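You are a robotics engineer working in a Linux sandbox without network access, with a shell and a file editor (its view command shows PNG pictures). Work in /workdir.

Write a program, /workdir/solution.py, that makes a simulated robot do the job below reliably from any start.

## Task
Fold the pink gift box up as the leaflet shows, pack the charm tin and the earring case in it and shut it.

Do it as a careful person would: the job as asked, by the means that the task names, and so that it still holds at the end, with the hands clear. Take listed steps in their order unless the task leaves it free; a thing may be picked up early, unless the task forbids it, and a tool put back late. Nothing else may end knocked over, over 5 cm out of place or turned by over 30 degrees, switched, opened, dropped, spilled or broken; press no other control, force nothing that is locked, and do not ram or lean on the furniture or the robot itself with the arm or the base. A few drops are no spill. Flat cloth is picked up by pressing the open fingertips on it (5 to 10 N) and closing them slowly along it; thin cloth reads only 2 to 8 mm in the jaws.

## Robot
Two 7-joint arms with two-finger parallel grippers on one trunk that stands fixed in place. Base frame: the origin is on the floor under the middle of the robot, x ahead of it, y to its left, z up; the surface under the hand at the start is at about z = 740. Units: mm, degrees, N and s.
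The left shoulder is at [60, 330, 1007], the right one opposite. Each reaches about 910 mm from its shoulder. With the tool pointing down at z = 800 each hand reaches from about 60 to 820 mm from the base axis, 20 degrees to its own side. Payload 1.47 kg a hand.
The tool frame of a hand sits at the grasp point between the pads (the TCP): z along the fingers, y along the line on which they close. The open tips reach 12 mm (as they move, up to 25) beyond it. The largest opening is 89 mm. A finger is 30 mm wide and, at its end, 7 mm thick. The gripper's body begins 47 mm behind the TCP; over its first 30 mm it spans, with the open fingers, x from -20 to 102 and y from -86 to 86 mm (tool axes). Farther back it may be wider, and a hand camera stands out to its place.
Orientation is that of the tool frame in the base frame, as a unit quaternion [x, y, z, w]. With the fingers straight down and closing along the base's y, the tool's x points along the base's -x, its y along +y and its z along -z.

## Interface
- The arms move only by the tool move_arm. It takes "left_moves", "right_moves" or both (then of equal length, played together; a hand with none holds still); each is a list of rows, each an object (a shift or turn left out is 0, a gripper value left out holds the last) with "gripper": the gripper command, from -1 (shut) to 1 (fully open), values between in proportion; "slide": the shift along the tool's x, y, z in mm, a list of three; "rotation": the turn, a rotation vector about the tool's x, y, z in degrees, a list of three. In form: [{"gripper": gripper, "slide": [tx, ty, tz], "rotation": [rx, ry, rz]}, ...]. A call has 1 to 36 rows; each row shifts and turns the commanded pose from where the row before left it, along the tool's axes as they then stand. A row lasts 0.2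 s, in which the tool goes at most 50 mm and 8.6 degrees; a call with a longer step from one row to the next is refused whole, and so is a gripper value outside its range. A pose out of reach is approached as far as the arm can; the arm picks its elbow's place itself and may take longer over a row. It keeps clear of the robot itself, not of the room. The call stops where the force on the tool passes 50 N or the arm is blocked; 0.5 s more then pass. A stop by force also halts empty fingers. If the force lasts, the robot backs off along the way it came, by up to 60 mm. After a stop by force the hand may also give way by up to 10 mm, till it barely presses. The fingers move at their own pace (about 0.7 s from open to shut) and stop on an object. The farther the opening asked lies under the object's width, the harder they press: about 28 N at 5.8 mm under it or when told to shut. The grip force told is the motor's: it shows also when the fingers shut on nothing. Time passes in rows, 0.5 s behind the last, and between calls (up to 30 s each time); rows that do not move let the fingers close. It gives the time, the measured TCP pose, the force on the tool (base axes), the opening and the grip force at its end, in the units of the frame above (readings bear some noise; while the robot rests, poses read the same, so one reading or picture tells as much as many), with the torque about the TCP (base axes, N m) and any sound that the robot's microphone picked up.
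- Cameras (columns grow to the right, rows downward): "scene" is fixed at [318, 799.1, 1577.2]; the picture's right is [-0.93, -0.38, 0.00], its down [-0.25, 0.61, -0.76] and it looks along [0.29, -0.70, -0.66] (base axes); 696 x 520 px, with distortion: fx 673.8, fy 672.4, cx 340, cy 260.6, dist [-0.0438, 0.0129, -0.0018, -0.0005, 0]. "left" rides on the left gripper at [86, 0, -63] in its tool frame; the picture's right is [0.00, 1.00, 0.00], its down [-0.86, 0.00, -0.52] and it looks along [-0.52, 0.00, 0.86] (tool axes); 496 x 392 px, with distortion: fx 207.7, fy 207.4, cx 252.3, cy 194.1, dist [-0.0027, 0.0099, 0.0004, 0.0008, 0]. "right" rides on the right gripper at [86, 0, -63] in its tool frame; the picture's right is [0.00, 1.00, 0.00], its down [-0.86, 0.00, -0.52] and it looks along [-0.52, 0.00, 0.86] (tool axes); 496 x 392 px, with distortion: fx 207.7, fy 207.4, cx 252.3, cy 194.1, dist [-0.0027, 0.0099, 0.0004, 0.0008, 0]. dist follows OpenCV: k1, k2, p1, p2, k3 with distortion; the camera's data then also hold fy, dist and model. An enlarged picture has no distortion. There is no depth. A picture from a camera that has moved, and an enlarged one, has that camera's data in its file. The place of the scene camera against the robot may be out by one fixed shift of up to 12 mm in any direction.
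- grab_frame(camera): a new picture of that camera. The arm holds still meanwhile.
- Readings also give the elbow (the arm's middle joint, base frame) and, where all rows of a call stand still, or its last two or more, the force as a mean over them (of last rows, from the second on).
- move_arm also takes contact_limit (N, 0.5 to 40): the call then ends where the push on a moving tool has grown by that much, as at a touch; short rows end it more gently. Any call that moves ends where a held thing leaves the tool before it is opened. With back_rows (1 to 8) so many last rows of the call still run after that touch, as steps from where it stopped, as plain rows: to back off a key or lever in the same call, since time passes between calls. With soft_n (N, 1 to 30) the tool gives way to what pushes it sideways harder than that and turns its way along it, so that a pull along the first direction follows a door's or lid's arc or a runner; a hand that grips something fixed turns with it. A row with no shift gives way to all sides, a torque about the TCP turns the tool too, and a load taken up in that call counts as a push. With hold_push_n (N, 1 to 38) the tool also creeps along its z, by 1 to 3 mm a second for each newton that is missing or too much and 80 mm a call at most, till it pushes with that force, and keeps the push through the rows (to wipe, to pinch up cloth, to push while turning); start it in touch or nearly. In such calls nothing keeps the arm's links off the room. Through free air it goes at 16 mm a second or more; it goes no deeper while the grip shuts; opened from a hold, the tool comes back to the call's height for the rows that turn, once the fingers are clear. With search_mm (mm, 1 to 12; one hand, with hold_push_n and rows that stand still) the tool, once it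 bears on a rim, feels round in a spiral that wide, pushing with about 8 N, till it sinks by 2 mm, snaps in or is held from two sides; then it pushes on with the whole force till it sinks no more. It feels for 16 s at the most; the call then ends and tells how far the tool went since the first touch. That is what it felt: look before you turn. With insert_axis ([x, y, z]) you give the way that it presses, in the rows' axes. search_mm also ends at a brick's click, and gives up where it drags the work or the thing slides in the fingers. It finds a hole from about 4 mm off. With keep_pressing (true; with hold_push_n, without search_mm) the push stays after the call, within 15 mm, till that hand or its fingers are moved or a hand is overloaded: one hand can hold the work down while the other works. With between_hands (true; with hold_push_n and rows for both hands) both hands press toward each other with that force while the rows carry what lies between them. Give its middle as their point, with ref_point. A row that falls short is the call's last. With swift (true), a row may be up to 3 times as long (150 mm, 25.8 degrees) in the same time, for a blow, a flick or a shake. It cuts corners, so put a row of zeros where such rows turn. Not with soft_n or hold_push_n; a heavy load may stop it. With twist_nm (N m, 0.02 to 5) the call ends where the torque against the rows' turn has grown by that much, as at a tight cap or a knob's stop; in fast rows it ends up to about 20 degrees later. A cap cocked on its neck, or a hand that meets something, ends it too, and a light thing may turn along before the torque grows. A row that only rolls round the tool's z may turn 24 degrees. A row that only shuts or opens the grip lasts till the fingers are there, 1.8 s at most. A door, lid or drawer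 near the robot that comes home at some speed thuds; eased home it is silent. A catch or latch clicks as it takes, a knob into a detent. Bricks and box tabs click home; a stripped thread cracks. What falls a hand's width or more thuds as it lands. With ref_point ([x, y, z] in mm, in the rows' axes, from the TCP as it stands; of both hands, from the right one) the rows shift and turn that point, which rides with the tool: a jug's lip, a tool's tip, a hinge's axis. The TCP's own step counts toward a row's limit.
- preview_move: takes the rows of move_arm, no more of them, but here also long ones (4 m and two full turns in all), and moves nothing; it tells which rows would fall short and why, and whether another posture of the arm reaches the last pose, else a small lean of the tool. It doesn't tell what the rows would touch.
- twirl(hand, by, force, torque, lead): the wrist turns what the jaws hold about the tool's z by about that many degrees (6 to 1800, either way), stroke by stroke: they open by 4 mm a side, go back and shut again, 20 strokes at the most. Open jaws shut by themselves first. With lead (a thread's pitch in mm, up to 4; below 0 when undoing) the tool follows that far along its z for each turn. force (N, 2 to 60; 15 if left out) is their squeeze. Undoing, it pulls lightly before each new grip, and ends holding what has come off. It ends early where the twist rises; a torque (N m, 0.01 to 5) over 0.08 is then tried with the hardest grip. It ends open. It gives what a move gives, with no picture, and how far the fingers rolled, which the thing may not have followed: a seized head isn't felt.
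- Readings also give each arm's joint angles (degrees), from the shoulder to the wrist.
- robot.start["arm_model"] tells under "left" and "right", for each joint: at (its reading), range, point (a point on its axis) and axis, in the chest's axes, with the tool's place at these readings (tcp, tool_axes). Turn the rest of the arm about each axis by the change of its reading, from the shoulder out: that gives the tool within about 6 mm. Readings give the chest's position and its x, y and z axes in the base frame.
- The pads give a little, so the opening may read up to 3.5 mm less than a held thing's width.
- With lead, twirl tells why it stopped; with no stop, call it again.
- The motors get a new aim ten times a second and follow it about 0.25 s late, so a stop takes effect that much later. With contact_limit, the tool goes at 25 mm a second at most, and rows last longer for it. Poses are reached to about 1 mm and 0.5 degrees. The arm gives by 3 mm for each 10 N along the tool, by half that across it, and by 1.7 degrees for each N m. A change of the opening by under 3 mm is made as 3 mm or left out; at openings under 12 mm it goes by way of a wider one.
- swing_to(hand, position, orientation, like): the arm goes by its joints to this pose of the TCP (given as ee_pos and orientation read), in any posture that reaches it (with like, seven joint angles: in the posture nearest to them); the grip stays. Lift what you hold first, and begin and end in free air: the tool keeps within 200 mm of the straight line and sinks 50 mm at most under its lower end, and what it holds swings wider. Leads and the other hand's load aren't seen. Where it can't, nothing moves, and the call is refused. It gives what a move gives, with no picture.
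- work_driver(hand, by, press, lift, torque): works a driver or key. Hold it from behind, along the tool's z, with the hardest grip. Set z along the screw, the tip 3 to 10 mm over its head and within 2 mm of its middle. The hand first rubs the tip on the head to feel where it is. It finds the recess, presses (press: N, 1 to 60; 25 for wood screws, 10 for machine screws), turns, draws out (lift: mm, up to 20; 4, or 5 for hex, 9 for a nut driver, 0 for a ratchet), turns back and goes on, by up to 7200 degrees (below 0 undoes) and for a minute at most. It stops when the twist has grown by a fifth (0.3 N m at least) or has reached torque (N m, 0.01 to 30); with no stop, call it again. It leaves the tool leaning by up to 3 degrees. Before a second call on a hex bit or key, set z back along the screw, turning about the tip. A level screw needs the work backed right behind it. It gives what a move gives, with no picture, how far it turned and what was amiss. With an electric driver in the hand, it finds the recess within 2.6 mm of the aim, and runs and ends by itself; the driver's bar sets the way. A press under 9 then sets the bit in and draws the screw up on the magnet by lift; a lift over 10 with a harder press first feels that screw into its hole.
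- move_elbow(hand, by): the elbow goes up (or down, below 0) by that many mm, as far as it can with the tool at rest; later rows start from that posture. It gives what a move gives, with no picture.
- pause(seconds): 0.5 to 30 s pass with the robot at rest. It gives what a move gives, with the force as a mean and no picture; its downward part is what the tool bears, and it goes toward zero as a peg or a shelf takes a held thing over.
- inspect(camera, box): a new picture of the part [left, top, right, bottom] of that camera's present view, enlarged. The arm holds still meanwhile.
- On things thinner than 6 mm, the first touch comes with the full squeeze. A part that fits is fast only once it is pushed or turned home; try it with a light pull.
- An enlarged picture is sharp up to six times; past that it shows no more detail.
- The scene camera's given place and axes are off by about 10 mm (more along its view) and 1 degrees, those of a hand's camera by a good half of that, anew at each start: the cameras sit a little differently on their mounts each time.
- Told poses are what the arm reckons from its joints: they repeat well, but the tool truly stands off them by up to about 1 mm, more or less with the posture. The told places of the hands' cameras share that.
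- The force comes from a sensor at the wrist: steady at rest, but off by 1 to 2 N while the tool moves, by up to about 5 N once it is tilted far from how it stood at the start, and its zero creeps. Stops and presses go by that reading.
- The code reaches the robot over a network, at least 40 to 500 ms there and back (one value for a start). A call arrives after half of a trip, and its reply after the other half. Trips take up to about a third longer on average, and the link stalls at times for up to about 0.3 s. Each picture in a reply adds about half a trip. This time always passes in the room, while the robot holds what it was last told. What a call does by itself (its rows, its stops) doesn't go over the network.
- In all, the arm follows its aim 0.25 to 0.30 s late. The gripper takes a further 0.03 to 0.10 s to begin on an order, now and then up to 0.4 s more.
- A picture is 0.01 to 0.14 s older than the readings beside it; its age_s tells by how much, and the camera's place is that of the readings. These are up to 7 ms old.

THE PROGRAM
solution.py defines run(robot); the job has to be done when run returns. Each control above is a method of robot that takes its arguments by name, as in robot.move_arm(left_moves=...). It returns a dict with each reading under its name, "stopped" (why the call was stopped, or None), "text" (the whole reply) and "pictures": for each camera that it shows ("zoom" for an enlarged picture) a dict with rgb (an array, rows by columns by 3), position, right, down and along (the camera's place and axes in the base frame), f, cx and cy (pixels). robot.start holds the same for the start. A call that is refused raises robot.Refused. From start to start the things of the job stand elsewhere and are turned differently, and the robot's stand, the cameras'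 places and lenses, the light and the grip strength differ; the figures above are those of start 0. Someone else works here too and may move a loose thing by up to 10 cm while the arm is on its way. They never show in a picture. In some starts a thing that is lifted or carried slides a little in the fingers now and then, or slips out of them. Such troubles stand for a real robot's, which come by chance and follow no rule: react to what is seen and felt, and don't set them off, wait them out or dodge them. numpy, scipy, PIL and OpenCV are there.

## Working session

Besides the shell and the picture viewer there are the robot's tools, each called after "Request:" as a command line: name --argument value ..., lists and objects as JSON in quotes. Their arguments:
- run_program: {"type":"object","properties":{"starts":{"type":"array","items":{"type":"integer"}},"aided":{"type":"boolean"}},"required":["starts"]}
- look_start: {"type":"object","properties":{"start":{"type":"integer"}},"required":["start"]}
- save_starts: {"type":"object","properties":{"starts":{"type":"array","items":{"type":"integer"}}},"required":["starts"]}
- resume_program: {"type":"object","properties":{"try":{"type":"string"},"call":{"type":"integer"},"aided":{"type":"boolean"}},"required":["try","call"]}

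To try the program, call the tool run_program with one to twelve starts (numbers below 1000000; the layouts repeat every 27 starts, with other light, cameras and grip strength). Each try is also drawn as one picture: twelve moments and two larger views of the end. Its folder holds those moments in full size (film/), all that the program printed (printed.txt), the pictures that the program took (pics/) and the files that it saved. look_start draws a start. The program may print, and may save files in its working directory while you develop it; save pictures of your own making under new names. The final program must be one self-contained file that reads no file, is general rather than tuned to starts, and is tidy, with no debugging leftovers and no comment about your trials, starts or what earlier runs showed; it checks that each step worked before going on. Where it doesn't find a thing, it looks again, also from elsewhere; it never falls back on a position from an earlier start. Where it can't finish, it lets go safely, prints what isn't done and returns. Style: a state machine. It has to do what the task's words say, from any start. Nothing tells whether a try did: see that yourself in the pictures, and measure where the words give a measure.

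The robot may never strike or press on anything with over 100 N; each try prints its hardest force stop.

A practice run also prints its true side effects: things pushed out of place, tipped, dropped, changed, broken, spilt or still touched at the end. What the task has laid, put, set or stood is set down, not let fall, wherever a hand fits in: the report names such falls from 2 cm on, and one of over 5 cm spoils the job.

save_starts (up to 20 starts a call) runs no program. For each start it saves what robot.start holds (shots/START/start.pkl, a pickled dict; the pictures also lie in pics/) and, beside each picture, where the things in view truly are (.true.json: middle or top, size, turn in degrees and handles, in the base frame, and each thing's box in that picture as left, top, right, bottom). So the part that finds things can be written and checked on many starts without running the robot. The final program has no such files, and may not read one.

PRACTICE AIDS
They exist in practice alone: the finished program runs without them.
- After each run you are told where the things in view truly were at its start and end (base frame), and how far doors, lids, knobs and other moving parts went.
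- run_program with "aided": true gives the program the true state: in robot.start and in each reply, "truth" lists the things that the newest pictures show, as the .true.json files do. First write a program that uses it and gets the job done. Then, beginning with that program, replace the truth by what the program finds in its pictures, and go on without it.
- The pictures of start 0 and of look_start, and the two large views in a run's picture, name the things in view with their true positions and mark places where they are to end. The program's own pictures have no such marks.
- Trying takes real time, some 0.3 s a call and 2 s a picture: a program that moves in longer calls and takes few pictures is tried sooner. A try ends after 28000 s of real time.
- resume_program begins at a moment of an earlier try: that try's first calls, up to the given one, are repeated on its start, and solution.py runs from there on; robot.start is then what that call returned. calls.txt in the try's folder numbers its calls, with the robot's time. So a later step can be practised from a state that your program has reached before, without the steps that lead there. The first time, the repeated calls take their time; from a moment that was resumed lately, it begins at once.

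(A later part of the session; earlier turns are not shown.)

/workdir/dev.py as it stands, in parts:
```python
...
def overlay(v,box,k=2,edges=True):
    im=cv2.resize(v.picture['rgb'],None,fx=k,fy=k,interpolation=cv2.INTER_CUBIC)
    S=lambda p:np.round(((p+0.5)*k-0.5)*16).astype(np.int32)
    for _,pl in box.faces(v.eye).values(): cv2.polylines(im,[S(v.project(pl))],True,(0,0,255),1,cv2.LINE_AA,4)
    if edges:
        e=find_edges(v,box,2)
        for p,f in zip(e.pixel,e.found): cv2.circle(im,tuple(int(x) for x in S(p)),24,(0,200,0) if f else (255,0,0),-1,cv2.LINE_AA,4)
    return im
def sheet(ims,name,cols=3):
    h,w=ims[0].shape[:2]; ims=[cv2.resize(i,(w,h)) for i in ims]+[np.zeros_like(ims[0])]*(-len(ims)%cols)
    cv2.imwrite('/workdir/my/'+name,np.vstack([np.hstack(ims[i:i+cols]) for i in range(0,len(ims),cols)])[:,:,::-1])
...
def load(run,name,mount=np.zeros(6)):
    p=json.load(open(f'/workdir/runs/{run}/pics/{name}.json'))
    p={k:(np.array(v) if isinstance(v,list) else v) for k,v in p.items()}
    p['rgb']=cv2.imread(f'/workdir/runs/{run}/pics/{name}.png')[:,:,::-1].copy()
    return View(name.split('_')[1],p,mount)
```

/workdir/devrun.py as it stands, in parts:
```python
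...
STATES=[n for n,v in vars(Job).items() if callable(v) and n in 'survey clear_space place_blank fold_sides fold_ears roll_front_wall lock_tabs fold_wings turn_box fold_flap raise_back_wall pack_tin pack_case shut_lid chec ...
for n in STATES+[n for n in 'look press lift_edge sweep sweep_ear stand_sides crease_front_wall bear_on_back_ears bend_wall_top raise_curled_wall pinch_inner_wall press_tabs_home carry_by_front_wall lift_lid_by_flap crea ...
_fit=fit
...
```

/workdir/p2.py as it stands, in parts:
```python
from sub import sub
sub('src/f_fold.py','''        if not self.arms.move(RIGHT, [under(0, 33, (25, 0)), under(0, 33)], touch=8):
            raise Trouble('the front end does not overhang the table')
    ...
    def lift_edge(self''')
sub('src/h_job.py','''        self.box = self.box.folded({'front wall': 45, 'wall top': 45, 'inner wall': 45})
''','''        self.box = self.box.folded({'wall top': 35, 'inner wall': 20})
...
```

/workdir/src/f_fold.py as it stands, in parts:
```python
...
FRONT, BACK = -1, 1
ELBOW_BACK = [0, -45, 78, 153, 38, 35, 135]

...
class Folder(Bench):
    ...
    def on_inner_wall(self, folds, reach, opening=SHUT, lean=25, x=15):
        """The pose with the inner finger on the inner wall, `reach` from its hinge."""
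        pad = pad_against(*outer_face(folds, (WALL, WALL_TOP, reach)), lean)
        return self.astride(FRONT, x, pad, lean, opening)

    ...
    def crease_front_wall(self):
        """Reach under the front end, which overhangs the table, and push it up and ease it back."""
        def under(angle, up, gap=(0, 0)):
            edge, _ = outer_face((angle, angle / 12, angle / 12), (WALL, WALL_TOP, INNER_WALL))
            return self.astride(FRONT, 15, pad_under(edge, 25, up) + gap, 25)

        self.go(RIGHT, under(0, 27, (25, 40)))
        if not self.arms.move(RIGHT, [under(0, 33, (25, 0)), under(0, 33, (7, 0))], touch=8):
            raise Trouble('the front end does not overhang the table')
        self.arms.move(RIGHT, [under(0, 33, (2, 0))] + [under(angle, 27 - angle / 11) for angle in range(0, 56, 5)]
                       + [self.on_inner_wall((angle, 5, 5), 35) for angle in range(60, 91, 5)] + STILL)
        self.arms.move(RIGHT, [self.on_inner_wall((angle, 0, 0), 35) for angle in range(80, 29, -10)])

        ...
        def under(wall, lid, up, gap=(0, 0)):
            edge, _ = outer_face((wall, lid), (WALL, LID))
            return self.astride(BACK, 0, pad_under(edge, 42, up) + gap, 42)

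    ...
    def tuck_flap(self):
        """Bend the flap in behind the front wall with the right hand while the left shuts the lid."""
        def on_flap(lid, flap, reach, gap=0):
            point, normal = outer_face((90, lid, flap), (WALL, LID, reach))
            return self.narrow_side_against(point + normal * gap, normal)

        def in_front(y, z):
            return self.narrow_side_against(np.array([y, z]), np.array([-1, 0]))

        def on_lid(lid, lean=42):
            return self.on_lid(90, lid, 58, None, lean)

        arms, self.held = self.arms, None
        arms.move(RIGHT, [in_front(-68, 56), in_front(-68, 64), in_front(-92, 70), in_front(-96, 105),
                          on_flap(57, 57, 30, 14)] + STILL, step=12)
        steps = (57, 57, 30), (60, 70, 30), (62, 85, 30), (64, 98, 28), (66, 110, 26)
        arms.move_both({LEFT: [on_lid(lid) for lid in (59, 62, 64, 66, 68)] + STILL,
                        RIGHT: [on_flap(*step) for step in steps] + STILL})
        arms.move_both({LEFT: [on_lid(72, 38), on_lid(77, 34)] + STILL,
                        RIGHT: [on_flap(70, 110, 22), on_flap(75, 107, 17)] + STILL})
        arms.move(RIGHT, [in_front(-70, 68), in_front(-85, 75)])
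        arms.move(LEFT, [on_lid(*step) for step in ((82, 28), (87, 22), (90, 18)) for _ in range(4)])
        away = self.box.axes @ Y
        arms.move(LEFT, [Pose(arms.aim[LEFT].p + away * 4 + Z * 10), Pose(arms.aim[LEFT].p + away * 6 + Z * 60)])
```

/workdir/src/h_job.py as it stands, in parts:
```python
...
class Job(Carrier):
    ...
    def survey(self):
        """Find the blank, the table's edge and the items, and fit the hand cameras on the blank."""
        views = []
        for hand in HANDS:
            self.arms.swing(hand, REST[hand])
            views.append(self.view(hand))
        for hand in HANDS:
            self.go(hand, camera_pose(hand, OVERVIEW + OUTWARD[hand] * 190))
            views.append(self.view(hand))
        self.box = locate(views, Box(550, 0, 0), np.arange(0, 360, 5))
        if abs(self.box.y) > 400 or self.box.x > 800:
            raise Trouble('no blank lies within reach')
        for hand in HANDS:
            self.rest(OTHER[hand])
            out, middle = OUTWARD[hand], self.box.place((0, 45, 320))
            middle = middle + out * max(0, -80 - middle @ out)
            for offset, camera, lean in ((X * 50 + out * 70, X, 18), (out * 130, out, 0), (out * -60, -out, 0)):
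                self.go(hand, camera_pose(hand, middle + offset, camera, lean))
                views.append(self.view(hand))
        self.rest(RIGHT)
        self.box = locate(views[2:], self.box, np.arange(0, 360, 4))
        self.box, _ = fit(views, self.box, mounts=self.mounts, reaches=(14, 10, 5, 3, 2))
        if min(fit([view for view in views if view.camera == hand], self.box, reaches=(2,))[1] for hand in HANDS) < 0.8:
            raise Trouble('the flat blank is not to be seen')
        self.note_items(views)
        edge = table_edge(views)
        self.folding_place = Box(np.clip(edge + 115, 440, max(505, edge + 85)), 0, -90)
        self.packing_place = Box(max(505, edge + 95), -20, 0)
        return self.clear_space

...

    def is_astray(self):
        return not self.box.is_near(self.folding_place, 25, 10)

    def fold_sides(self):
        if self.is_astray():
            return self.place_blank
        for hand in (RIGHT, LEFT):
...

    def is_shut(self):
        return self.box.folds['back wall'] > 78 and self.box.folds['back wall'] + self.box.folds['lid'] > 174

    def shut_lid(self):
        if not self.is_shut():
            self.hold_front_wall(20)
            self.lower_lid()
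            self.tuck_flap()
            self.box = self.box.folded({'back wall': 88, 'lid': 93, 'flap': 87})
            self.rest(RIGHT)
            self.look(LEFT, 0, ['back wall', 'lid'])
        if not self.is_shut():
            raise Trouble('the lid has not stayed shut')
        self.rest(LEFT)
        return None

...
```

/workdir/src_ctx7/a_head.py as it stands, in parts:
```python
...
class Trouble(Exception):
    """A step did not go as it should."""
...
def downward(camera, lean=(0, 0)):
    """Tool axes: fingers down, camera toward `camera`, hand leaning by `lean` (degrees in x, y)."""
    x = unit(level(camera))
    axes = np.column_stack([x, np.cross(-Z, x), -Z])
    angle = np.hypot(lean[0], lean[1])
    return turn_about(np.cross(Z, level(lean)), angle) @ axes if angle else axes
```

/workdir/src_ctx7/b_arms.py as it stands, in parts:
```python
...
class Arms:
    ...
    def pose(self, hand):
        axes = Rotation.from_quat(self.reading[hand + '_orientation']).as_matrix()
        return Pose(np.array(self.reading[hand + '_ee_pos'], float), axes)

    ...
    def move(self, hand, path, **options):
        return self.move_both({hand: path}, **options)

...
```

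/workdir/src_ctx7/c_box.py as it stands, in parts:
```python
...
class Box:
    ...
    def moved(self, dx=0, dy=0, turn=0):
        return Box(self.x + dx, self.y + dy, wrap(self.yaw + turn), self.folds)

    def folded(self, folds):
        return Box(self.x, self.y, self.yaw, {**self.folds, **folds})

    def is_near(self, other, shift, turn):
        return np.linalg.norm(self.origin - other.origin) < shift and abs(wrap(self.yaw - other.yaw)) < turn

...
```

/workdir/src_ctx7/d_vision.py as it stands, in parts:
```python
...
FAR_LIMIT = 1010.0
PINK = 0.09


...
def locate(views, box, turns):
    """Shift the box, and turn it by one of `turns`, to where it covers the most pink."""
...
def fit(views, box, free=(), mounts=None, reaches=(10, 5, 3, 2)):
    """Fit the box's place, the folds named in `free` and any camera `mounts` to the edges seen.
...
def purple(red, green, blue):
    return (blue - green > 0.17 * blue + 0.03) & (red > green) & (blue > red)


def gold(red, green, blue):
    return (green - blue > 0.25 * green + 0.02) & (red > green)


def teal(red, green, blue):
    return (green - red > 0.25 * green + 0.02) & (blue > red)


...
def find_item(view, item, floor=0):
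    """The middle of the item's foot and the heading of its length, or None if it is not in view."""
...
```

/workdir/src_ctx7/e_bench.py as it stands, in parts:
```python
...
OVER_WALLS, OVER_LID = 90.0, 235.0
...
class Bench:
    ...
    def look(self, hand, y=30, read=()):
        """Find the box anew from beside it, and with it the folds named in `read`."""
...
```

```bash
cd /workdir; for s in 22 49 76; do echo $s; cat exp_$s.txt | sed 's/, /,/g'; done
```

```text
22
(447,-6,-85) ok Ez [1192,1177,1128,1170,1151,1181,1183,1194] J6 [46,26,28,38,35,35,28,54] J7max 118.3 J3max 114.4 t 25
(440,0,-90) ok Ez [1214,1229,1222,1247,1236,1254,1256,1260] J6 [44,17,6,23,19,20,10,37] J7max 138.3 J3max 126.1 t 24
(435,-12,-82) a pose is out of reach  can: row 6 (row 6: the arm would meet the robot's body; short by 17.0 mm and 0. Ez [1205,1287] J6 [43,9] J7max 174.0 J3max 67.1 t 3
(455,-15,-82) ok Ez [1223,1284,1252,1296,1285,1297,1287,1276] J6 [39,2,-11,13,4,10,2,31] J7max 175.8 J3max 149.7 t 25
(435,15,-82) ok Ez [1222,1206,1202,1229,1219,1239,1245,1237] J6 [40,20,9,25,20,22,12,43] J7max 124.4 J3max 124.8 t 25
(435,-12,-98) a pose is out of reach  can: row 8 (row 8: the arm would meet the robot's body; short by 9.0 mm and 0.0 Ez [1211,1210,891,937] J6 [49,26,80,78] J7max 148.7 J3max 104.8 t 9
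(435,15,-98) ok Ez [1214,1200,1209,1253,1235,1259,1253,1264] J6 [49,28,15,27,24,25,16,35] J7max 155.3 J3max 130.3 t 25
(455,0,-95) ok Ez [1225,1223,1210,1245,1232,1253,1250,1257] J6 [45,21,11,25,21,22,13,37] J7max 144.7 J3max 127.1 t 24
(470,0,-85) ok Ez [1223,1248,1241,1258,1251,1267,1262,1251] J6 [39,9,-4,19,12,16,7,38] J7max 126.4 J3max 134.3 t 24
(490,0,-90) ok Ez [1231,1239,1227,1253,1244,1261,1252,1246] J6 [39,13,2,21,15,18,10,40] J7max 131.9 J3max 131.0 t 24
(490,-15,-82) ok Ez [1239,1273,1253,1285,1278,1291,1277,1263] J6 [34,0,-12,12,3,10,2,35] J7max 139.5 J3max 147.0 t 24
(515,0,-96) ok Ez [1248,1231,1213,1249,1237,1259,1244,1241] J6 [39,16,8,23,18,20,13,40] J7max 142.9 J3max 135.9 t 24
49
(447,-6,-85) ok Ez [1238,1262,1248,1278,1268,1282,1277,1271] J6 [39,7,-6,15,9,13,3,32] J7max 146.3 J3max 137.2 t 24
(440,0,-90) ok Ez [1234,1246,1233,1267,1254,1271,1268,1268] J6 [42,14,3,20,15,17,8,34] J7max 148.7 J3max 132.6 t 24
(435,-12,-82) a pose is out of reach  can: row 6 (row 6: the arm would meet the robot's body; short by 17.0 mm and 0. Ez [1228,1288] J6 [39,9] J7max 171.9 J3max 65.8 t 2
(455,-15,-82) ok Ez [1239,1282,1251,1295,1284,1297,1287,1276] J6 [37,2,-11,13,4,10,2,31] J7max 173.9 J3max 151.1 t 24
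(435,15,-82) ok Ez [1240,1263,1249,1278,1268,1282,1277,1270] J6 [38,7,-5,16,9,13,4,33] J7max 144.8 J3max 138.2 t 24
(435,-12,-98) ok Ez [1213,1211,1206,1239,1224,1246,1250,1265] J6 [48,26,16,28,26,26,15,36] J7max 148.3 J3max 121.5 t 24
(435,15,-98) a pose is out of reach  can: row 2 (row 2: the arm would meet the robot's body; short by 7.0 mm and 0.0 Ez [1209,1194,1210] J6 [50,30,18] J7max 156.1 J3max 120.4 t 4
(455,0,-95) ok Ez [1243,1240,1224,1262,1247,1268,1261,1264] J6 [42,18,8,23,19,20,11,35] J7max 153.6 J3max 133.8 t 24
(470,0,-85) ok Ez [1249,1265,1248,1279,1271,1286,1275,1265] J6 [36,6,-6,15,8,12,4,34] J7max 144.0 J3max 144.4 t 24
(490,0,-90) ok Ez [1265,1260,1240,1276,1268,1285,1268,1259] J6 [35,9,-1,18,11,15,8,36] J7max 153.2 J3max 146.0 t 24
(490,-15,-82) ok Ez [1256,1274,1253,1287,1280,1293,1278,1264] J6 [32,0,-12,12,3,9,2,34] J7max 143.5 J3max 150.0 t 24
(515,0,-96) ok Ez [1280,1247,1225,1264,1253,1273,1255,1249] J6 [36,14,6,22,16,18,12,38] J7max 154.2 J3max 143.6 t 24
76
(447,-6,-85) ok Ez [1261,1270,1250,1285,1274,1288,1281,1274] J6 [36,6,-5,15,8,12,4,32] J7max 159.1 J3max 143.4 t 24
(440,0,-90) ok Ez [1265,1255,1237,1270,1257,1273,1269,1270] J6 [39,13,2,19,15,17,8,33] J7max 155.6 J3max 133.6 t 24
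(435,-12,-82) a pose is out of reach  can: row 6 (row 6: the arm would meet the robot's body; short by 16.0 mm and 0. Ez [1251,1287] J6 [37,8] J7max 172.4 J3max 68.1 t 2
(455,-15,-82) ok Ez [1260,1283,1251,1295,1285,1296,1287,1276] J6 [34,2,-11,13,4,10,2,31] J7max 174.7 J3max 151.4 t 24
(435,15,-82) ok Ez [1263,1272,1251,1285,1274,1289,1281,1272] J6 [36,6,-6,15,8,13,4,33] J7max 159.5 J3max 145.1 t 24
(435,-12,-98) ok Ez [1252,1230,1216,1253,1237,1256,1259,1270] J6 [44,22,13,26,23,24,13,34] J7max 156.8 J3max 126.0 t 24
(435,15,-98) a pose is out of reach  can: row 2 (row 2: the arm would meet the robot's body; short by 7.0 mm and 0.0 Ez [1210,1194,1209] J6 [50,29,18] J7max 156.1 J3max 120.3 t 4
(455,0,-95) ok Ez [1273,1242,1226,1262,1249,1267,1262,1264] J6 [40,18,8,23,19,20,11,35] J7max 157.6 J3max 134.0 t 24
(470,0,-85) ok Ez [1272,1271,1249,1286,1276,1290,1277,1267] J6 [33,5,-6,15,8,12,4,33] J7max 158.0 J3max 148.2 t 24
(490,0,-90) ok Ez [1282,1263,1239,1277,1266,1283,1268,1259] J6 [34,8,-1,17,11,14,7,36] J7max 157.1 J3max 145.6 t 24
(490,-15,-82) ok Ez [1273,1279,1251,1292,1284,1297,1280,1265] J6 [30,-1,-12,12,2,10,2,34] J7max 158.7 J3max 152.3 t 24
(515,0,-96) ok Ez [1287,1248,1226,1265,1255,1273,1255,1249] J6 [36,14,6,22,16,18,12,38] J7max 157.8 J3max 143.7 t 24
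```

```bash
cd /workdir; grep -E "TROUBLE|out of reach" logs/043.txt | cut -c1-170 | head -3; ls runs/065_start226/pics/*.png | tail -6; python - <<'E'
import cv2,glob,numpy as np
fs=sorted(glob.glob('/workdir/runs/065_start226/pics/*.png'))[-6:]
ims=[cv2.imread(f) for f in fs]
ims=[i[:300,60:460] for i in ims]
cv2.imwrite('/workdir/my/l226.png',np.vstack([np.hstack(ims[:3]),np.hstack(ims[3:])]))
E
```

```text
135 crease_front_wall TROUBLE the front end does not overhang the table | true [447.0, 4.0, 741.0] -94.0 err[-0.6  0. ] 0.4 RS=72/72 RFE=80/82 RBE=91/91 LS=72/73 LFE=79/7
135 roll_front_wall TROUBLE the front end does not overhang the table | true [447.0, 4.0, 741.0] -94.0 err[-0.6  0. ] 0.4 RS=72/72 RFE=80/82 RBE=91/91 LS=72/73 LFE=79/79 
152 crease_front_wall TROUBLE the front end does not overhang the table | true [447.0, 4.0, 741.0] -94.0 err[0.  0.5] 0.4 IW=-0/2 RS=72/72 RFE=80/80 RBE=91/91 LS=72/73 LF
runs/065_start226/pics/313_right.png
runs/065_start226/pics/319_right.png
runs/065_start226/pics/322_right.png
runs/065_start226/pics/328_left.png
runs/065_start226/pics/343_left.png
runs/065_start226/pics/348_left.png
```

View /workdir/my/l226.png

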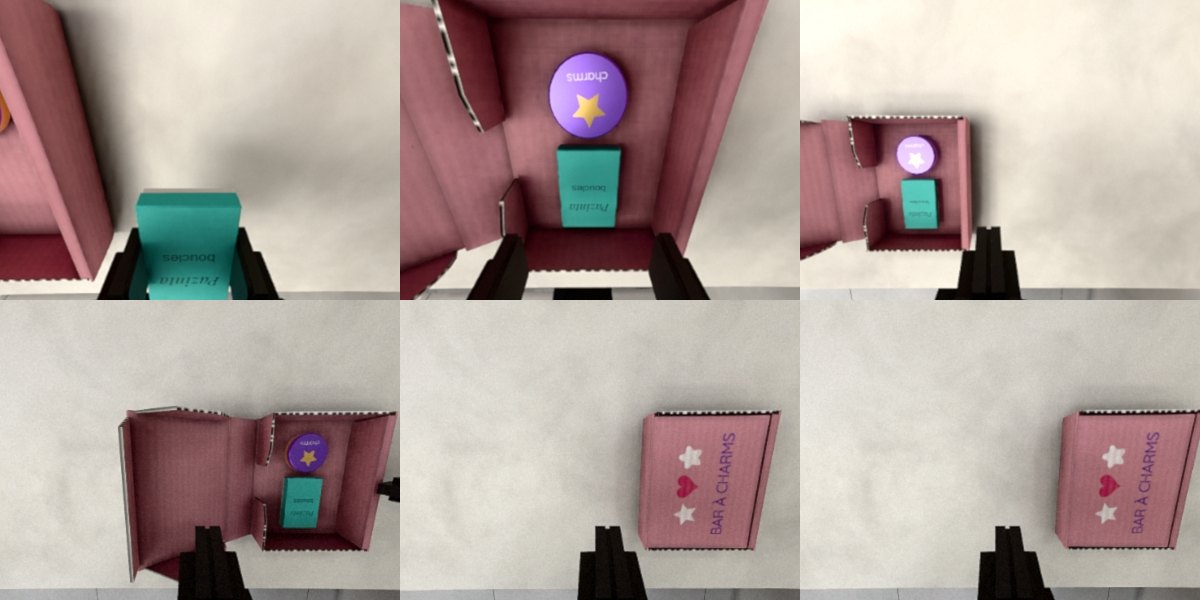

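```bash
cd /workdir; cat > replay.py <<'E'
from dev import *
for f in sorted(glob.glob('/workdir/src/[e-h]_*.py')): exec(open(f).read())
import os
def names(run): return [os.path.basename(f)[:-4] for f in sorted(glob.glob(f'/workdir/runs/{run}/pics/*.png')) if not os.path.basename(f).startswith('000')]
def calibrate(run):
    c=f'/workdir/data/mounts_{run}.pkl'
    if os.path.exists(c): return pickle.load(open(c,'rb'))
    views=[load(run,n) for n in names(run)[:10]]
    box=locate(views[:4],Box(550,0,0),np.arange(0,360,5)); box=locate(views[2:],box,np.arange(0,360,4))
    mounts={h:np.zeros(6) for h in HANDS}; box,_=fit(views,box,mounts=mounts,reaches=(14,10,5,3,2))
    pickle.dump(mounts,open(c,'wb')); return mounts
class Fake(Job):
    def __init__(s,run): s.mounts=calibrate(run); s.run_=run; s.locked=DOUBLE_WALL
    def go(s,*a): pass
    def view(s,h): return load(s.run_,s.pic,s.mounts[s.pic.split('_')[1]])
E
cat > t14.py <<'E'
from replay import *
from multiprocessing import Pool
END={223:(502,-27,92.2+87.5),225:(506,-25,179.7),226:(504,-26,179.1),227:(504,-26,179.7),228:(504,-25,180.1),229:(506,-26,179.2),230:(505,-28,179.6),233:(503,-28,180),234:(505,-28,179.3),235:(504,-27,177.2),236:(502,-29,177.1)}
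def one(s):
    run=f'065_start{s}'; j=Fake(run); out=f'{s} true {END[s]}'
    for pic in names(run)[-2:] if s==226 else names(run)[-1:]:
      for d in ((0,2),(-1,5),(2,7)):
        j.pic=pic; j.box=Box(END[s][0]+d[0],END[s][1]+d[1],0).folded({**{n:90 for n in PANELS if n!='base'},**DOUBLE_WALL,'back wall':88,'lid':93,'flap':87})
        j.look(LEFT,0,['back wall','lid']); F=j.box.folds
        out+=f" | {j.box.x:.0f},{j.box.y:.0f} BW{F['back wall']:.0f} S{F['back wall']+F['lid']:.0f}"
    return out
with Pool(6) as p: print('\n'.join(p.map(one,END)))
E
time python t14.py
```

```text
223 true (502, -27, 179.7) | 499,-27 BW88 S179 | 499,-27 BW88 S179 | 499,-27 BW88 S179
225 true (506, -25, 179.7) | 503,-26 BW88 S179 | 503,-26 BW88 S179 | 503,-26 BW88 S179
226 true (504, -26, 179.1) | 502,-25 BW89 S178 | 502,-25 BW89 S178 | 502,-25 BW89 S178 | 504,-25 BW87 S180 | 504,-25 BW87 S180 | 504,-25 BW87 S180
227 true (504, -26, 179.7) | 502,-25 BW87 S179 | 502,-25 BW87 S179 | 502,-25 BW87 S179
228 true (504, -25, 180.1) | 503,-25 BW88 S180 | 503,-25 BW88 S180 | 503,-25 BW88 S180
229 true (506, -26, 179.2) | 503,-26 BW88 S179 | 503,-26 BW88 S179 | 503,-26 BW88 S179
230 true (505, -28, 179.6) | 502,-29 BW87 S178 | 502,-29 BW87 S178 | 502,-29 BW87 S178
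233 true (503, -28, 180) | 499,-30 BW88 S180 | 499,-30 BW88 S180 | 499,-30 BW88 S180
234 true (505, -28, 179.3) | 502,-29 BW87 S178 | 502,-29 BW87 S178 | 502,-29 BW87 S178
235 true (504, -27, 177.2) | 503,-28 BW86 S179 | 503,-28 BW86 S179 | 503,-28 BW86 S179
236 true (502, -29, 177.1) | 500,-30 BW86 S177 | 500,-30 BW86 S177 | 500,-30 BW86 S177
real	0m26.326s
user	0m50.106s
sys	0m0.956s
```

```bash
cd /workdir; cat > t15.py <<'E'
from replay import *
run='065_start226'; j=Fake(run); N=names(run); print(N[-14:])
def show(t): print(t,f'{j.box.x:.0f},{j.box.y:.0f},{j.box.yaw:.1f}',{''.join(w[0] for w in k.split()):round(v) for k,v in j.box.folds.items() if k not in DOUBLE_WALL})
j.box=Box(504,-21,0).folded({**{n:90 for n in PANELS if n!='base'},**DOUBLE_WALL,'back wall':35,'lid':5,'flap':62})
for pic in ('322_right','328_left'):
    j.pic=pic; j.look(LEFT); show(pic)
prior=j.box.folded({'back wall':88,'lid':93,'flap':87})
for d in ((0,0),(0,4),(0,8),(0,-6),(4,10),(0,14)):
    j.box=prior.moved(*d); j.pic='343_left'; j.look(LEFT,0,['back wall','lid']); show(d)
E
python t15.py
```

```text
['264_left', '271_left', '280_left', '285_left', '293_left', '299_left', '302_left', '306_right', '313_right', '319_right', '322_right', '328_left', '343_left', '348_left']
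322_right 504,-22,0.1 {'b': 0, 'bw': 38, 'l': 4, 'f': 62, 'rs': 91, 'rw': 94, 'rbe': 90, 'ls': 88, 'lw': 94, 'lbe': 91}
328_left 503,-22,0.1 {'b': 0, 'bw': 34, 'l': 3, 'f': 61, 'rs': 89, 'rw': 91, 'rbe': 90, 'ls': 90, 'lw': 91, 'lbe': 90}
(0, 0) 503,-25,-0.0 {'b': 0, 'bw': 90, 'l': 84, 'f': 87, 'rs': 90, 'rw': 91, 'rbe': 85, 'ls': 92, 'lw': 91, 'lbe': 90}
(0, 4) 501,-25,-0.0 {'b': 0, 'bw': 89, 'l': 90, 'f': 87, 'rs': 88, 'rw': 91, 'rbe': 84, 'ls': 94, 'lw': 92, 'lbe': 90}
(0, 8) 503,-25,-0.0 {'b': 0, 'bw': 90, 'l': 84, 'f': 87, 'rs': 90, 'rw': 91, 'rbe': 85, 'ls': 92, 'lw': 91, 'lbe': 90}
(0, -6) 503,-25,-0.0 {'b': 0, 'bw': 90, 'l': 84, 'f': 87, 'rs': 90, 'rw': 91, 'rbe': 85, 'ls': 92, 'lw': 91, 'lbe': 90}
(4, 10) 501,-25,-0.0 {'b': 0, 'bw': 89, 'l': 90, 'f': 87, 'rs': 88, 'rw': 91, 'rbe': 84, 'ls': 93, 'lw': 92, 'lbe': 90}
(0, 14) 501,-25,-0.0 {'b': 0, 'bw': 89, 'l': 90, 'f': 87, 'rs': 88, 'rw': 91, 'rbe': 84, 'ls': 94, 'lw': 92, 'lbe': 90}
```

```bash
cd /workdir; cat > t16.py <<'E'
from replay import *
run='066_start236'; j=Fake(run); N=names(run); print(N[-20:])
ims=[]
for pic in N[-17:-9]:
    j.pic=pic; v=j.view(LEFT); print(pic,find_item(v,TIN,CARD)); ims.append(v.picture['rgb'])
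sheet([cv2.resize(i,None,fx=.65,fy=.65) for i in ims],'t236.png',4)
E
python t16.py
```

```text
['287_left', '297_left', '301_left', '310_left', '316_left', '318_left', '323_left', '326_left', '330_right', '332_right', '334_left', '339_left', '345_left', '348_left', '352_right', '359_right', '365_right', '367_right', '374_left', '388_left']
310_left None
316_left Sighting(p=array([ 298.95, -211.69,  742.7 ]), heading=99.99664688110352, misfit=3.4003677368164062)
318_left Sighting(p=array([545.3, -25.3, 742.7]), heading=138.41341018676758, misfit=4.157329559326172)
323_left Sighting(p=array([544.76, -26.14, 742.7 ]), heading=28.150707244873047, misfit=4.049579620361328)
326_left None
330_right None
332_right Sighting(p=array([544.91, -22.7 , 742.7 ]), heading=44.623172760009766, misfit=0.6532821655273438)
334_left Sighting(p=array([542.24, -21.17, 742.7 ]), heading=100.11481475830078, misfit=5.180351257324219)
```

View /workdir/my/t236.png

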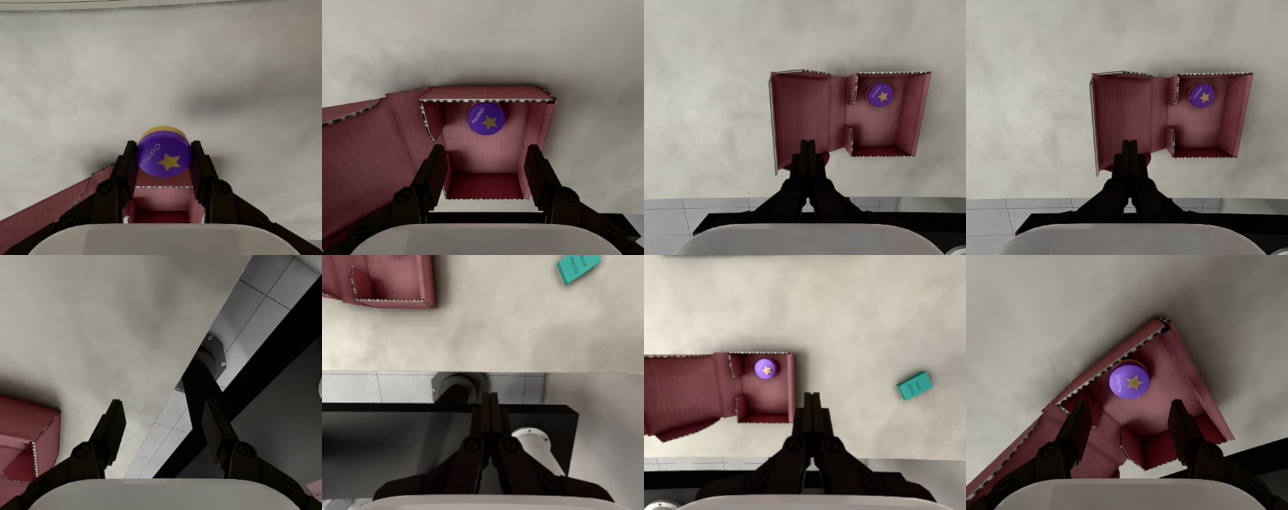

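```bash
cd /workdir; cat > t17.py <<'E'
from replay import *
from multiprocessing import Pool
def blobs(view,item):
    colours = np.moveaxis(cv2.resize(view.colour, None, fx=2, fy=2), -1, 0); top=TABLE+ITEM_HEIGHT; out=[]
    for has_colour, depth in item.faces:
        mask = cv2.morphologyEx(has_colour(*colours).astype(np.uint8), cv2.MORPH_CLOSE, np.ones((5, 5)))
        for contour in cv2.findContours(mask, cv2.RETR_EXTERNAL, cv2.CHAIN_APPROX_SIMPLE)[0]:
            rays = view.rays(contour / 2 - 0.25)
            if cv2.contourArea(contour) < 240 or rays[:, 2].max() > -0.2: continue
            hull = cv2.convexHull(np.float32(view.eye + rays * (top - view.eye[2]) / rays[:, 2:])[:, :2].copy())
            parallax = (view.eye[:2] - hull.mean(axis=0)) * depth / (view.eye[2] - top + depth)
            area, face = cv2.intersectConvexConvex(hull, np.float32(hull - parallax))
            if area <= 0: continue
            (x, y), size, heading = cv2.minAreaRect(face)
            misfit = abs(max(size) - item.length) + abs(min(size) - item.width)
            if 250 < x < 850 and abs(y) < 620 and misfit < 25:
                m=np.zeros(mask.shape,np.uint8); cv2.drawContours(m,[contour],-1,1,-1)
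                out.append((has_colour.__name__,round(x),round(y),round(misfit,1),contour.mean(axis=(0,1))/2,np.median(colours[:,m>0],axis=1),round(cv2.contourArea(contour)/cv2.contourArea(cv2.convexHull(contour)),2)))
    return out
def one(run):
    j=Fake(run); out=[]
    for pic in names(run):
        j.pic=pic; v=j.view(LEFT)
        for it in (TIN,CASE): out+=[(run,pic)+b for b in blobs(v,it)]
    return out
runs=[os.path.basename(r) for r in sorted(glob.glob('runs/06[456]_*'))]
with Pool(8) as p: R=sum(p.map(one,runs),[])
pickle.dump(R,open('data/blobs.pkl','wb'))
for c in('purple','gold','teal'):
    B=[r for r in R if r[2]==c]; mx=np.array([r[7].max() for r in B]); print(c,len(B),'brightness pct',np.percentile(mx,[0,1,5,50]),'solidity',np.percentile([r[8] for r in B],[0,1,5,50]))
    for r in [r for r in B if r[3]<400 or r[7].max()<0.25 or r[6][1]>330][:12]: print('  ',*r)
E
time python t17.py
```

```text
purple 602 brightness pct [0.06 0.54 0.58 1.09] solidity [0.24 0.41 0.86 0.99]
   064_start108 353_right purple 260 46 23.2 [196.65 327.08] [0.02 0.02 0.06] 0.28
   064_start110 134_right purple 425 122 22.4 [ 81.21 245.97] [0.03 0.03 0.07] 0.51
   064_start110 188_right purple 464 139 24.7 [ 63.02 221.  ] [0.03 0.03 0.07] 0.46
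   064_start110 222_right purple 475 145 7.9 [ 53.74 218.57] [0.03 0.03 0.08] 0.36
gold 8 brightness pct [0.08 0.08 0.08 0.09] solidity [0.27 0.27 0.28 0.34]
   064_start26 073_left gold 461 206 21.0 [232.22 257.14] [0.1  0.06 0.02] 0.57
   064_start26 231_right gold 624 133 9.7 [ 73.19 159.67] [0.09 0.06 0.02] 0.31
   064_start26 335_right gold 254 -187 8.4 [291.71 323.01] [0.09 0.05 0.02] 0.3
   065_start223 020_left gold 610 285 21.9 [300.28 319.94] [0.08 0.06 0.03] 0.32
   065_start223 326_left gold 270 -238 5.1 [400.96 340.92] [0.1  0.06 0.03] 0.27
   065_start235 260_right gold 504 -122 21.7 [240.43 241.07] [0.11 0.07 0.03] 0.5
   066_start236 020_left gold 739 294 18.1 [211.56 330.98] [0.08 0.06 0.02] 0.37
   066_start236 316_left gold 293 -215 3.2 [377.47 328.75] [0.1  0.05 0.02] 0.44
teal 611 brightness pct [0.5  0.56 0.64 0.79] solidity [0.9  0.95 0.97 0.98]
   064_start114 030_right teal 480 -234 9.1 [142.54 341.83] [0.28 0.82 0.81] 0.96
   065_start234 030_right teal 456 -257 13.2 [148.68 359.01] [0.3  0.78 0.77] 0.95
real	0m55.020s
user	1m45.765s
sys	0m1.675s
```

```bash
cd /workdir; cat > /tmp/ed.py <<'E'
def sub(f,a,b):
    s=open(f).read(); assert s.count(a)==1,(f,a,s.count(a)); open(f,'w').write(s.replace(a,b))
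F='src/f_fold.py'; H='src/h_job.py'; D='src/d_vision.py'
sub(D,"PINK = 0.09\n","PINK, DARK = 0.09, 0.18\n")
sub(D,"& (red > green) & (blue > red)\n","& (red > green) & (blue > np.maximum(red, DARK))\n")
sub(D,"(green - blue > 0.25 * green + 0.02) & (red > green)","(green - blue > 0.25 * green + 0.02) & (red > np.maximum(green, DARK))")
sub(D,"(green - red > 0.25 * green + 0.02) & (blue > red)","(green - red > 0.25 * green + 0.02) & (blue > np.maximum(red, DARK))")
sub(F,"ELBOW_BACK = [0, -45, 78, 153, 38, 35, 135]","ELBOW_BACK = [12, -44, 56, 157, 22, 38, 132]")
sub(F,"""        self.go(RIGHT, under(0, 27, (25, 40)))
        if not self.arms.move(RIGHT, [under(0, 33, (25, 0)), under(0, 33, (7, 0))], touch=8):
            raise Trouble('the front end does not overhang the table')
        self.arms.move(RIGHT, [under(0, 33, (2, 0))] + [under(angle, 27 - angle / 11) for angle in range(0, 56, 5)]
                       + [self.on_inner_wall((angle, 5, 5), 35) for angle in range(60, 91, 5)] + STILL)
""","""        wall = np.clip(self.box.folds['front wall'], 0, 45)
        self.go(RIGHT, under(wall, 27, (25, 40)))
        if not self.arms.move(RIGHT, [under(wall, 33, (25, 0)), under(wall, 33, (7, 0))], touch=8):
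            raise Trouble('the finger has not got under the front end')
        lift = [under(angle, 27 - angle / 11) for angle in np.arange(wall, 56, 5)]
        stand = [self.on_inner_wall((angle, 5, 5), 35) for angle in range(60, 91, 5)]
        self.arms.move(RIGHT, [under(wall, 33, (2, 0))] + lift + stand + STILL)
""")
sub(F,"""Pose(arms.aim[LEFT].p + away * 6 + Z * 60)])
""","""Pose(arms.aim[LEFT].p + away * 6 + Z * 60)])

    def press_lid_flush(self):
        def at(height):
            return self.box.pose((0, -35, height), downward(X))

        self.go(LEFT, at(OVER_WALLS + 15))
        self.arms.move(LEFT, [at(WALL + 1)] + STILL * 2, touch=10)
        if self.arms.tip(LEFT)[2] > TABLE + WALL + 8:
            raise Trouble('the lid does not go down')
""")
sub(H,"np.clip(edge + 115, 440, max(505, edge + 85))","np.clip(edge + 118, 447, max(505, edge + 85))")
sub(H,"""    def is_astray(self):
        return not self.box.is_near(self.folding_place, 25, 10)
""","""    def is_astray(self):
        \"\"\"A front end that is still low must leave a finger room between the table and the trunk.\"\"\"
        if self.box.folds['front wall'] < 30 and abs(self.box.x - self.folding_place.x) > 14:
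            return True
        return not self.box.is_near(self.folding_place, 25, 10)
""")
sub(H,"""    def is_shut(self):
        return self.box.folds['back wall'] > 78 and self.box.folds['back wall'] + self.box.folds['lid'] > 174

    def shut_lid(self):
        if not self.is_shut():
""","""    def is_tucked(self):
        return self.box.folds['back wall'] > 75 and self.box.folds['back wall'] + self.box.folds['lid'] > 163

    def shut_lid(self):
        if not self.is_tucked():
""")
sub(H,"""        if not self.is_shut():
            raise""","""        if self.is_tucked():
            self.press_lid_flush()
            self.look(LEFT, 0, ['back wall', 'lid'])
        if not self.is_tucked():
            raise""")
E
python /tmp/ed.py; sed -i 's/lower_lid tuck_flap take/lower_lid tuck_flap press_lid_flush take/; s/'"'lower_lid','tuck_flap')"'/'"'lower_lid','tuck_flap','press_lid_flush')"'/' devrun.py; cp data/blobs.pkl data/blobs0.pkl; python t17.py; python - <<'E'
import pickle,numpy as np
A,B=(pickle.load(open(f'/workdir/data/{n}.pkl','rb')) for n in('blobs0','blobs'))
a={r[:3]:r for r in A if r[7].max()>0.3}; b={r[:3]:r for r in B}
print(len(a),len(b),set(a)^set(b)); d=np.array([np.subtract(b[k][3:6],a[k][3:6]) for k in a if k in b]); print(np.percentile(d,[0,1,50,99,100],axis=0))
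E
cat > t18.py <<'E'
from replay import *
run='064_start112'; N=names(run); print(N[:24])
for off in (0,12):
    views=[load(run,n) for n in N[off:off+10]]
    box=locate(views[:4],Box(550,0,0),np.arange(0,360,5)); box=locate(views[2:],box,np.arange(0,360,4)); print(box.x,box.y,box.yaw)
    mounts={h:np.zeros(6) for h in HANDS}; box,_=fit(views,box,mounts=mounts,reaches=(14,10,5,3,2)); print(box.x,box.y,box.yaw,mounts)
    print([round(fit([v],box,reaches=(2,))[1],2) for v in views],[fit([v for v in views if v.camera==h],box,reaches=(2,))[1] for h in HANDS])
    if off==0: sheet([overlay(v,box,1) for v in views],'s112.png',4); break
E
python t18.py
```

```text
purple 598 brightness pct [0.53 0.57 0.59 1.09] solidity [0.24 0.42 0.87 0.99]
1209 1209 {('064_start113', '020_left', 'purple'), ('065_start234', '020_left', 'purple')}
[[ -6.   -5.  -14.1]
 [ -1.    0.   -0.4]
 [  0.    0.    0. ]
 [  1.    1.    1.7]
 [  1.    4.    5.1]]
['002_left', '005_right', '007_left', '010_right', '015_left', '017_left', '020_left', '025_right', '027_right', '030_right', '035_left', '037_right', '039_left', '042_right', '047_left', '049_left', '052_left', '057_right', '059_right', '062_right', '067_left', '083_right', '100_right', '114_right']
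584.0 -60.0 -125
584.3788078112138 -58.95658139402818 -126.26668263428319 {'left': array([-0.39, -0.45, -0.63,  0.58,  1.31, -9.56]), 'right': array([ 0.44,  0.24,  0.38, -2.88,  6.71,  2.84])}
[np.float64(0.95), np.float64(1.0), np.float64(0.99), np.float64(0.99), np.float64(0.98), np.float64(0.75), np.float64(0.98), np.float64(0.98), np.float64(0.99), np.float64(1.0)] [np.float64(0.7867867867867868), np.float64(0.9901960784313726)]Traceback (most recent call last):
  File "/workdir/t17.py", line 30, in <module>
    B=[r for r in R if r[2]==c]; mx=np.array([r[7].max() for r in B]); print(c,len(B),'brightness pct',np.percentile(mx,[0,1,5,50]),'solidity',np.percentile([r[8] for r in B],[0,1,5,50]))
                                                                                                       ~~~~~~~~~~~~~^^^^^^^^^^^^^^^
    return _quantile_unchecked(
        a, q, axis, out, overwrite_input, method, keepdims, weights)
    return _ureduce(a,
                    func=_quantile_ureduce_func,
    ...<5 lines>...
                    overwrite_input=overwrite_input,
                    method=method)
    r = func(a, **kwargs)
    result = _quantile(arr,
                       quantiles=q,
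    ...<2 lines>...
                       out=out,
                       weights=wgt)
    slices_having_nans = np.isnan(arr[-1, ...])
                                  ~~~^^^^^^^^^
IndexError: index -1 is out of bounds for axis 0 with size 0
```

View /workdir/my/s112.png

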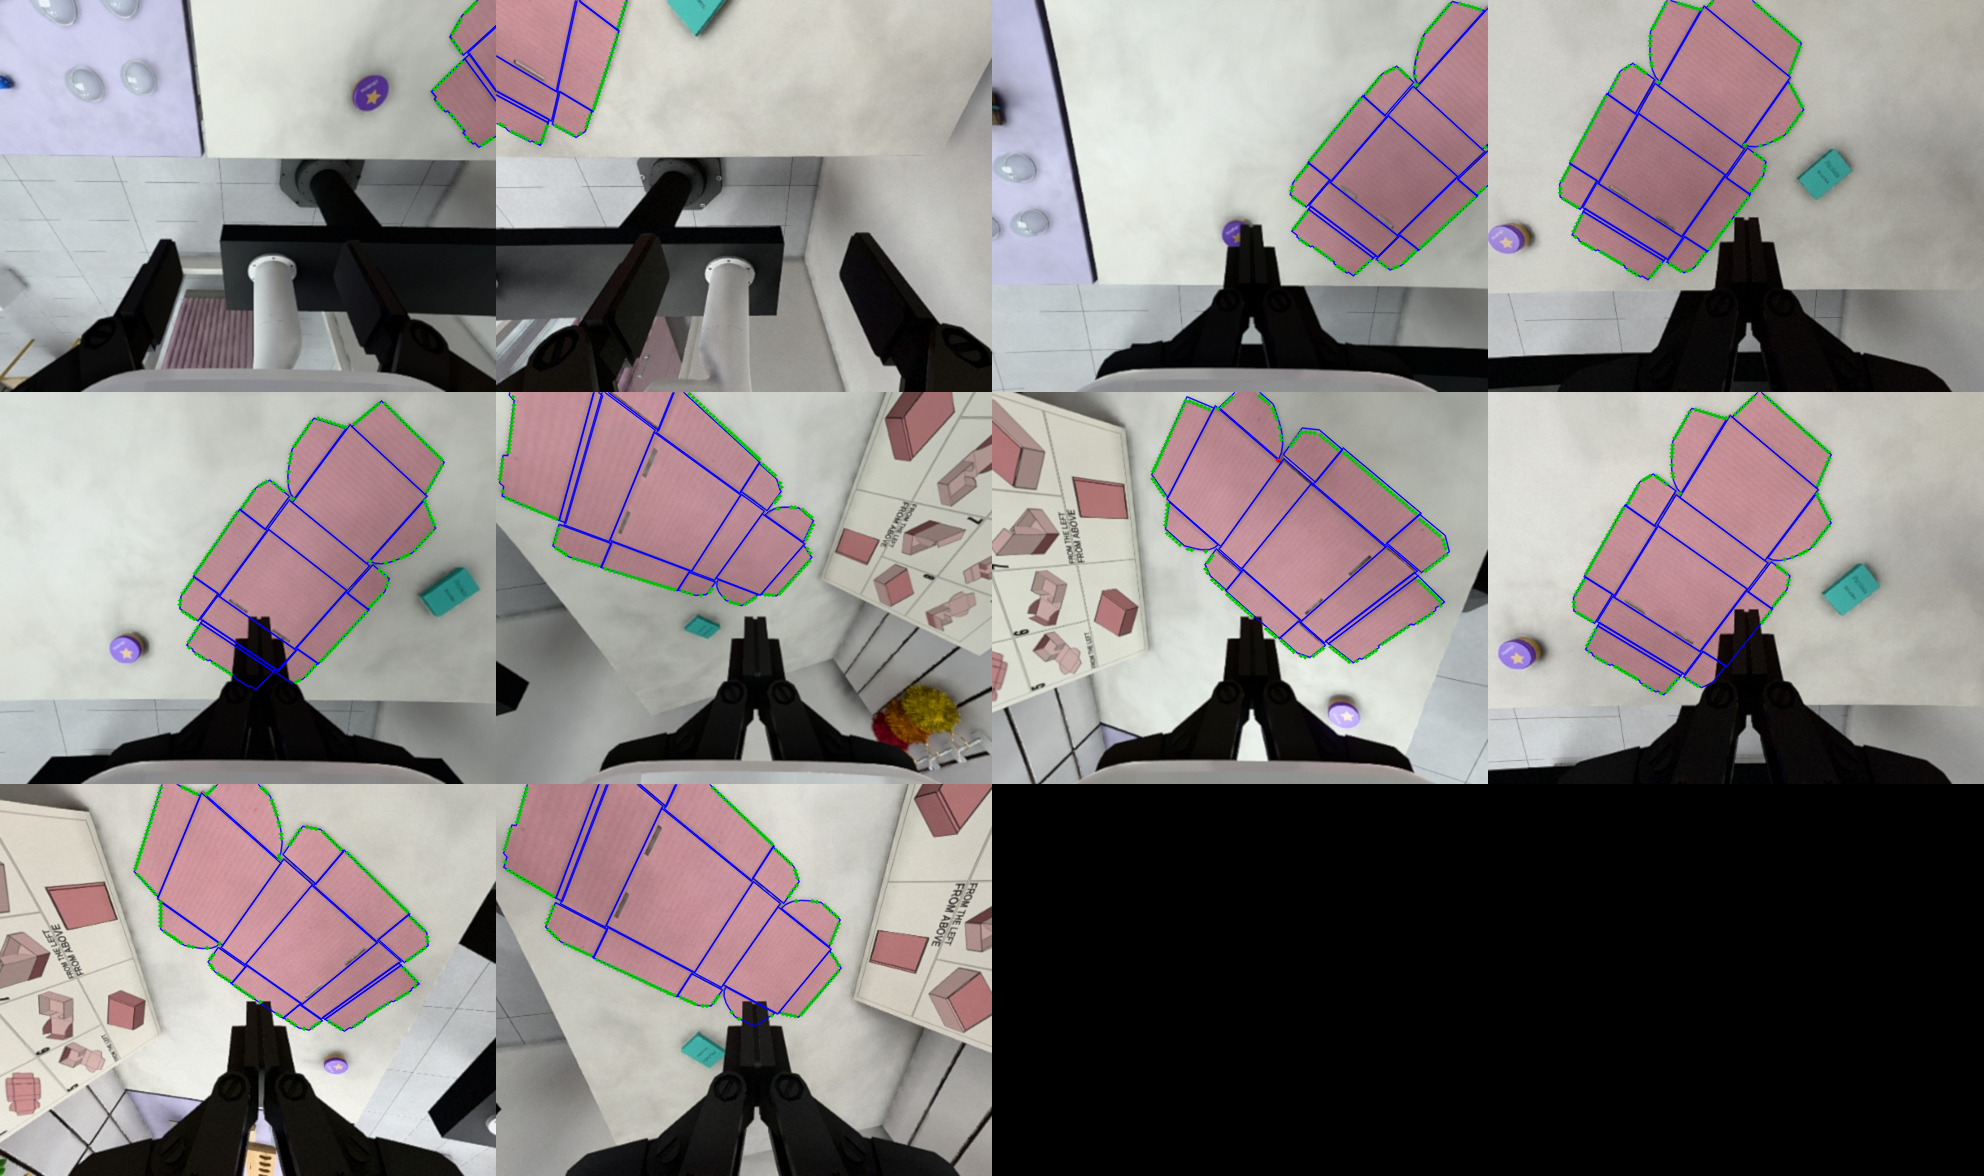

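```bash
cd /workdir; cat >> t18.py <<'E'
for n,v in zip(N,views):
    b,s=fit([v],box); print(n,round(s,2),np.array([b.x-box.x,b.y-box.y,b.yaw-box.yaw]),v.picture.get('age_s'),v.picture['position'])
E
python t18.py | tail -10; sed -n 1,16p runs/064_start112/calls.txt | tr '\n' ';'; grep -m1 '== survey' logs/056.txt | cut -c1-200
```

```text
002_left 0.92 [-0.9  -0.58 -0.24] 0.04 [ 516.1  380.5 1103.1]
005_right 1.0 [ 1.26 -0.7  -0.05] 0.047 [ 516.4 -380.5 1102.1]
007_left 0.99 [-0.04 -0.07  0.01] 0.045 [ 640.1  189.7 1080. ]
010_right 0.99 [-0.18 -0.03 -0.03] 0.032 [ 640.5 -191.1 1079.9]
015_left 0.99 [ 0.54  0.01 -0.  ] 0.019 [ 674.8  -10.3 1061.1]
017_left 0.76 [ 0.15 -0.03  0.09] 0.044 [ 592.3   66.2 1061.6]
020_left 0.99 [1.23 3.14 0.01] 0.019 [ 589.8 -111.5 1061.8]
025_right 0.98 [ 0.03  0.03 -0.03] 0.024 [ 674.6 -154.2 1057.8]
027_right 0.99 [-0.01 -0.12 -0.01] 0.046 [ 624.6 -215.3 1058.2]
030_right 1.0 [-0.05 -0.04 -0.01] 0.045 [ 623.9  -24.7 1057.7]
1 3.7 s swing_to;2 3.9 s grab_frame;3 7.4 s swing_to;4 7.5 s grab_frame;5 10.3 s move_arm;6 10.4 s grab_frame;7 13.2 s move_arm;8 13.3 s grab_frame;9 15.0 s move_arm;10 16.6 s swing_to;11 19.0 s move_arm;12 19.1 s grab_frame;13 22.9 s move_arm;14 23.0 s grab_frame;15 29.4 s move_arm;16 29.5 s grab_frame;52 == survey P1 489.0 [-0.4 -0.5 -0.7  0.9  1.1 -9.6] [ 0.5  0.2  0.4 -2.6  7.1  2.9] -> clear_space | true [585.0, -58.0, 741.0] -126.0 err[1.1 0.1] -0.3 
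```

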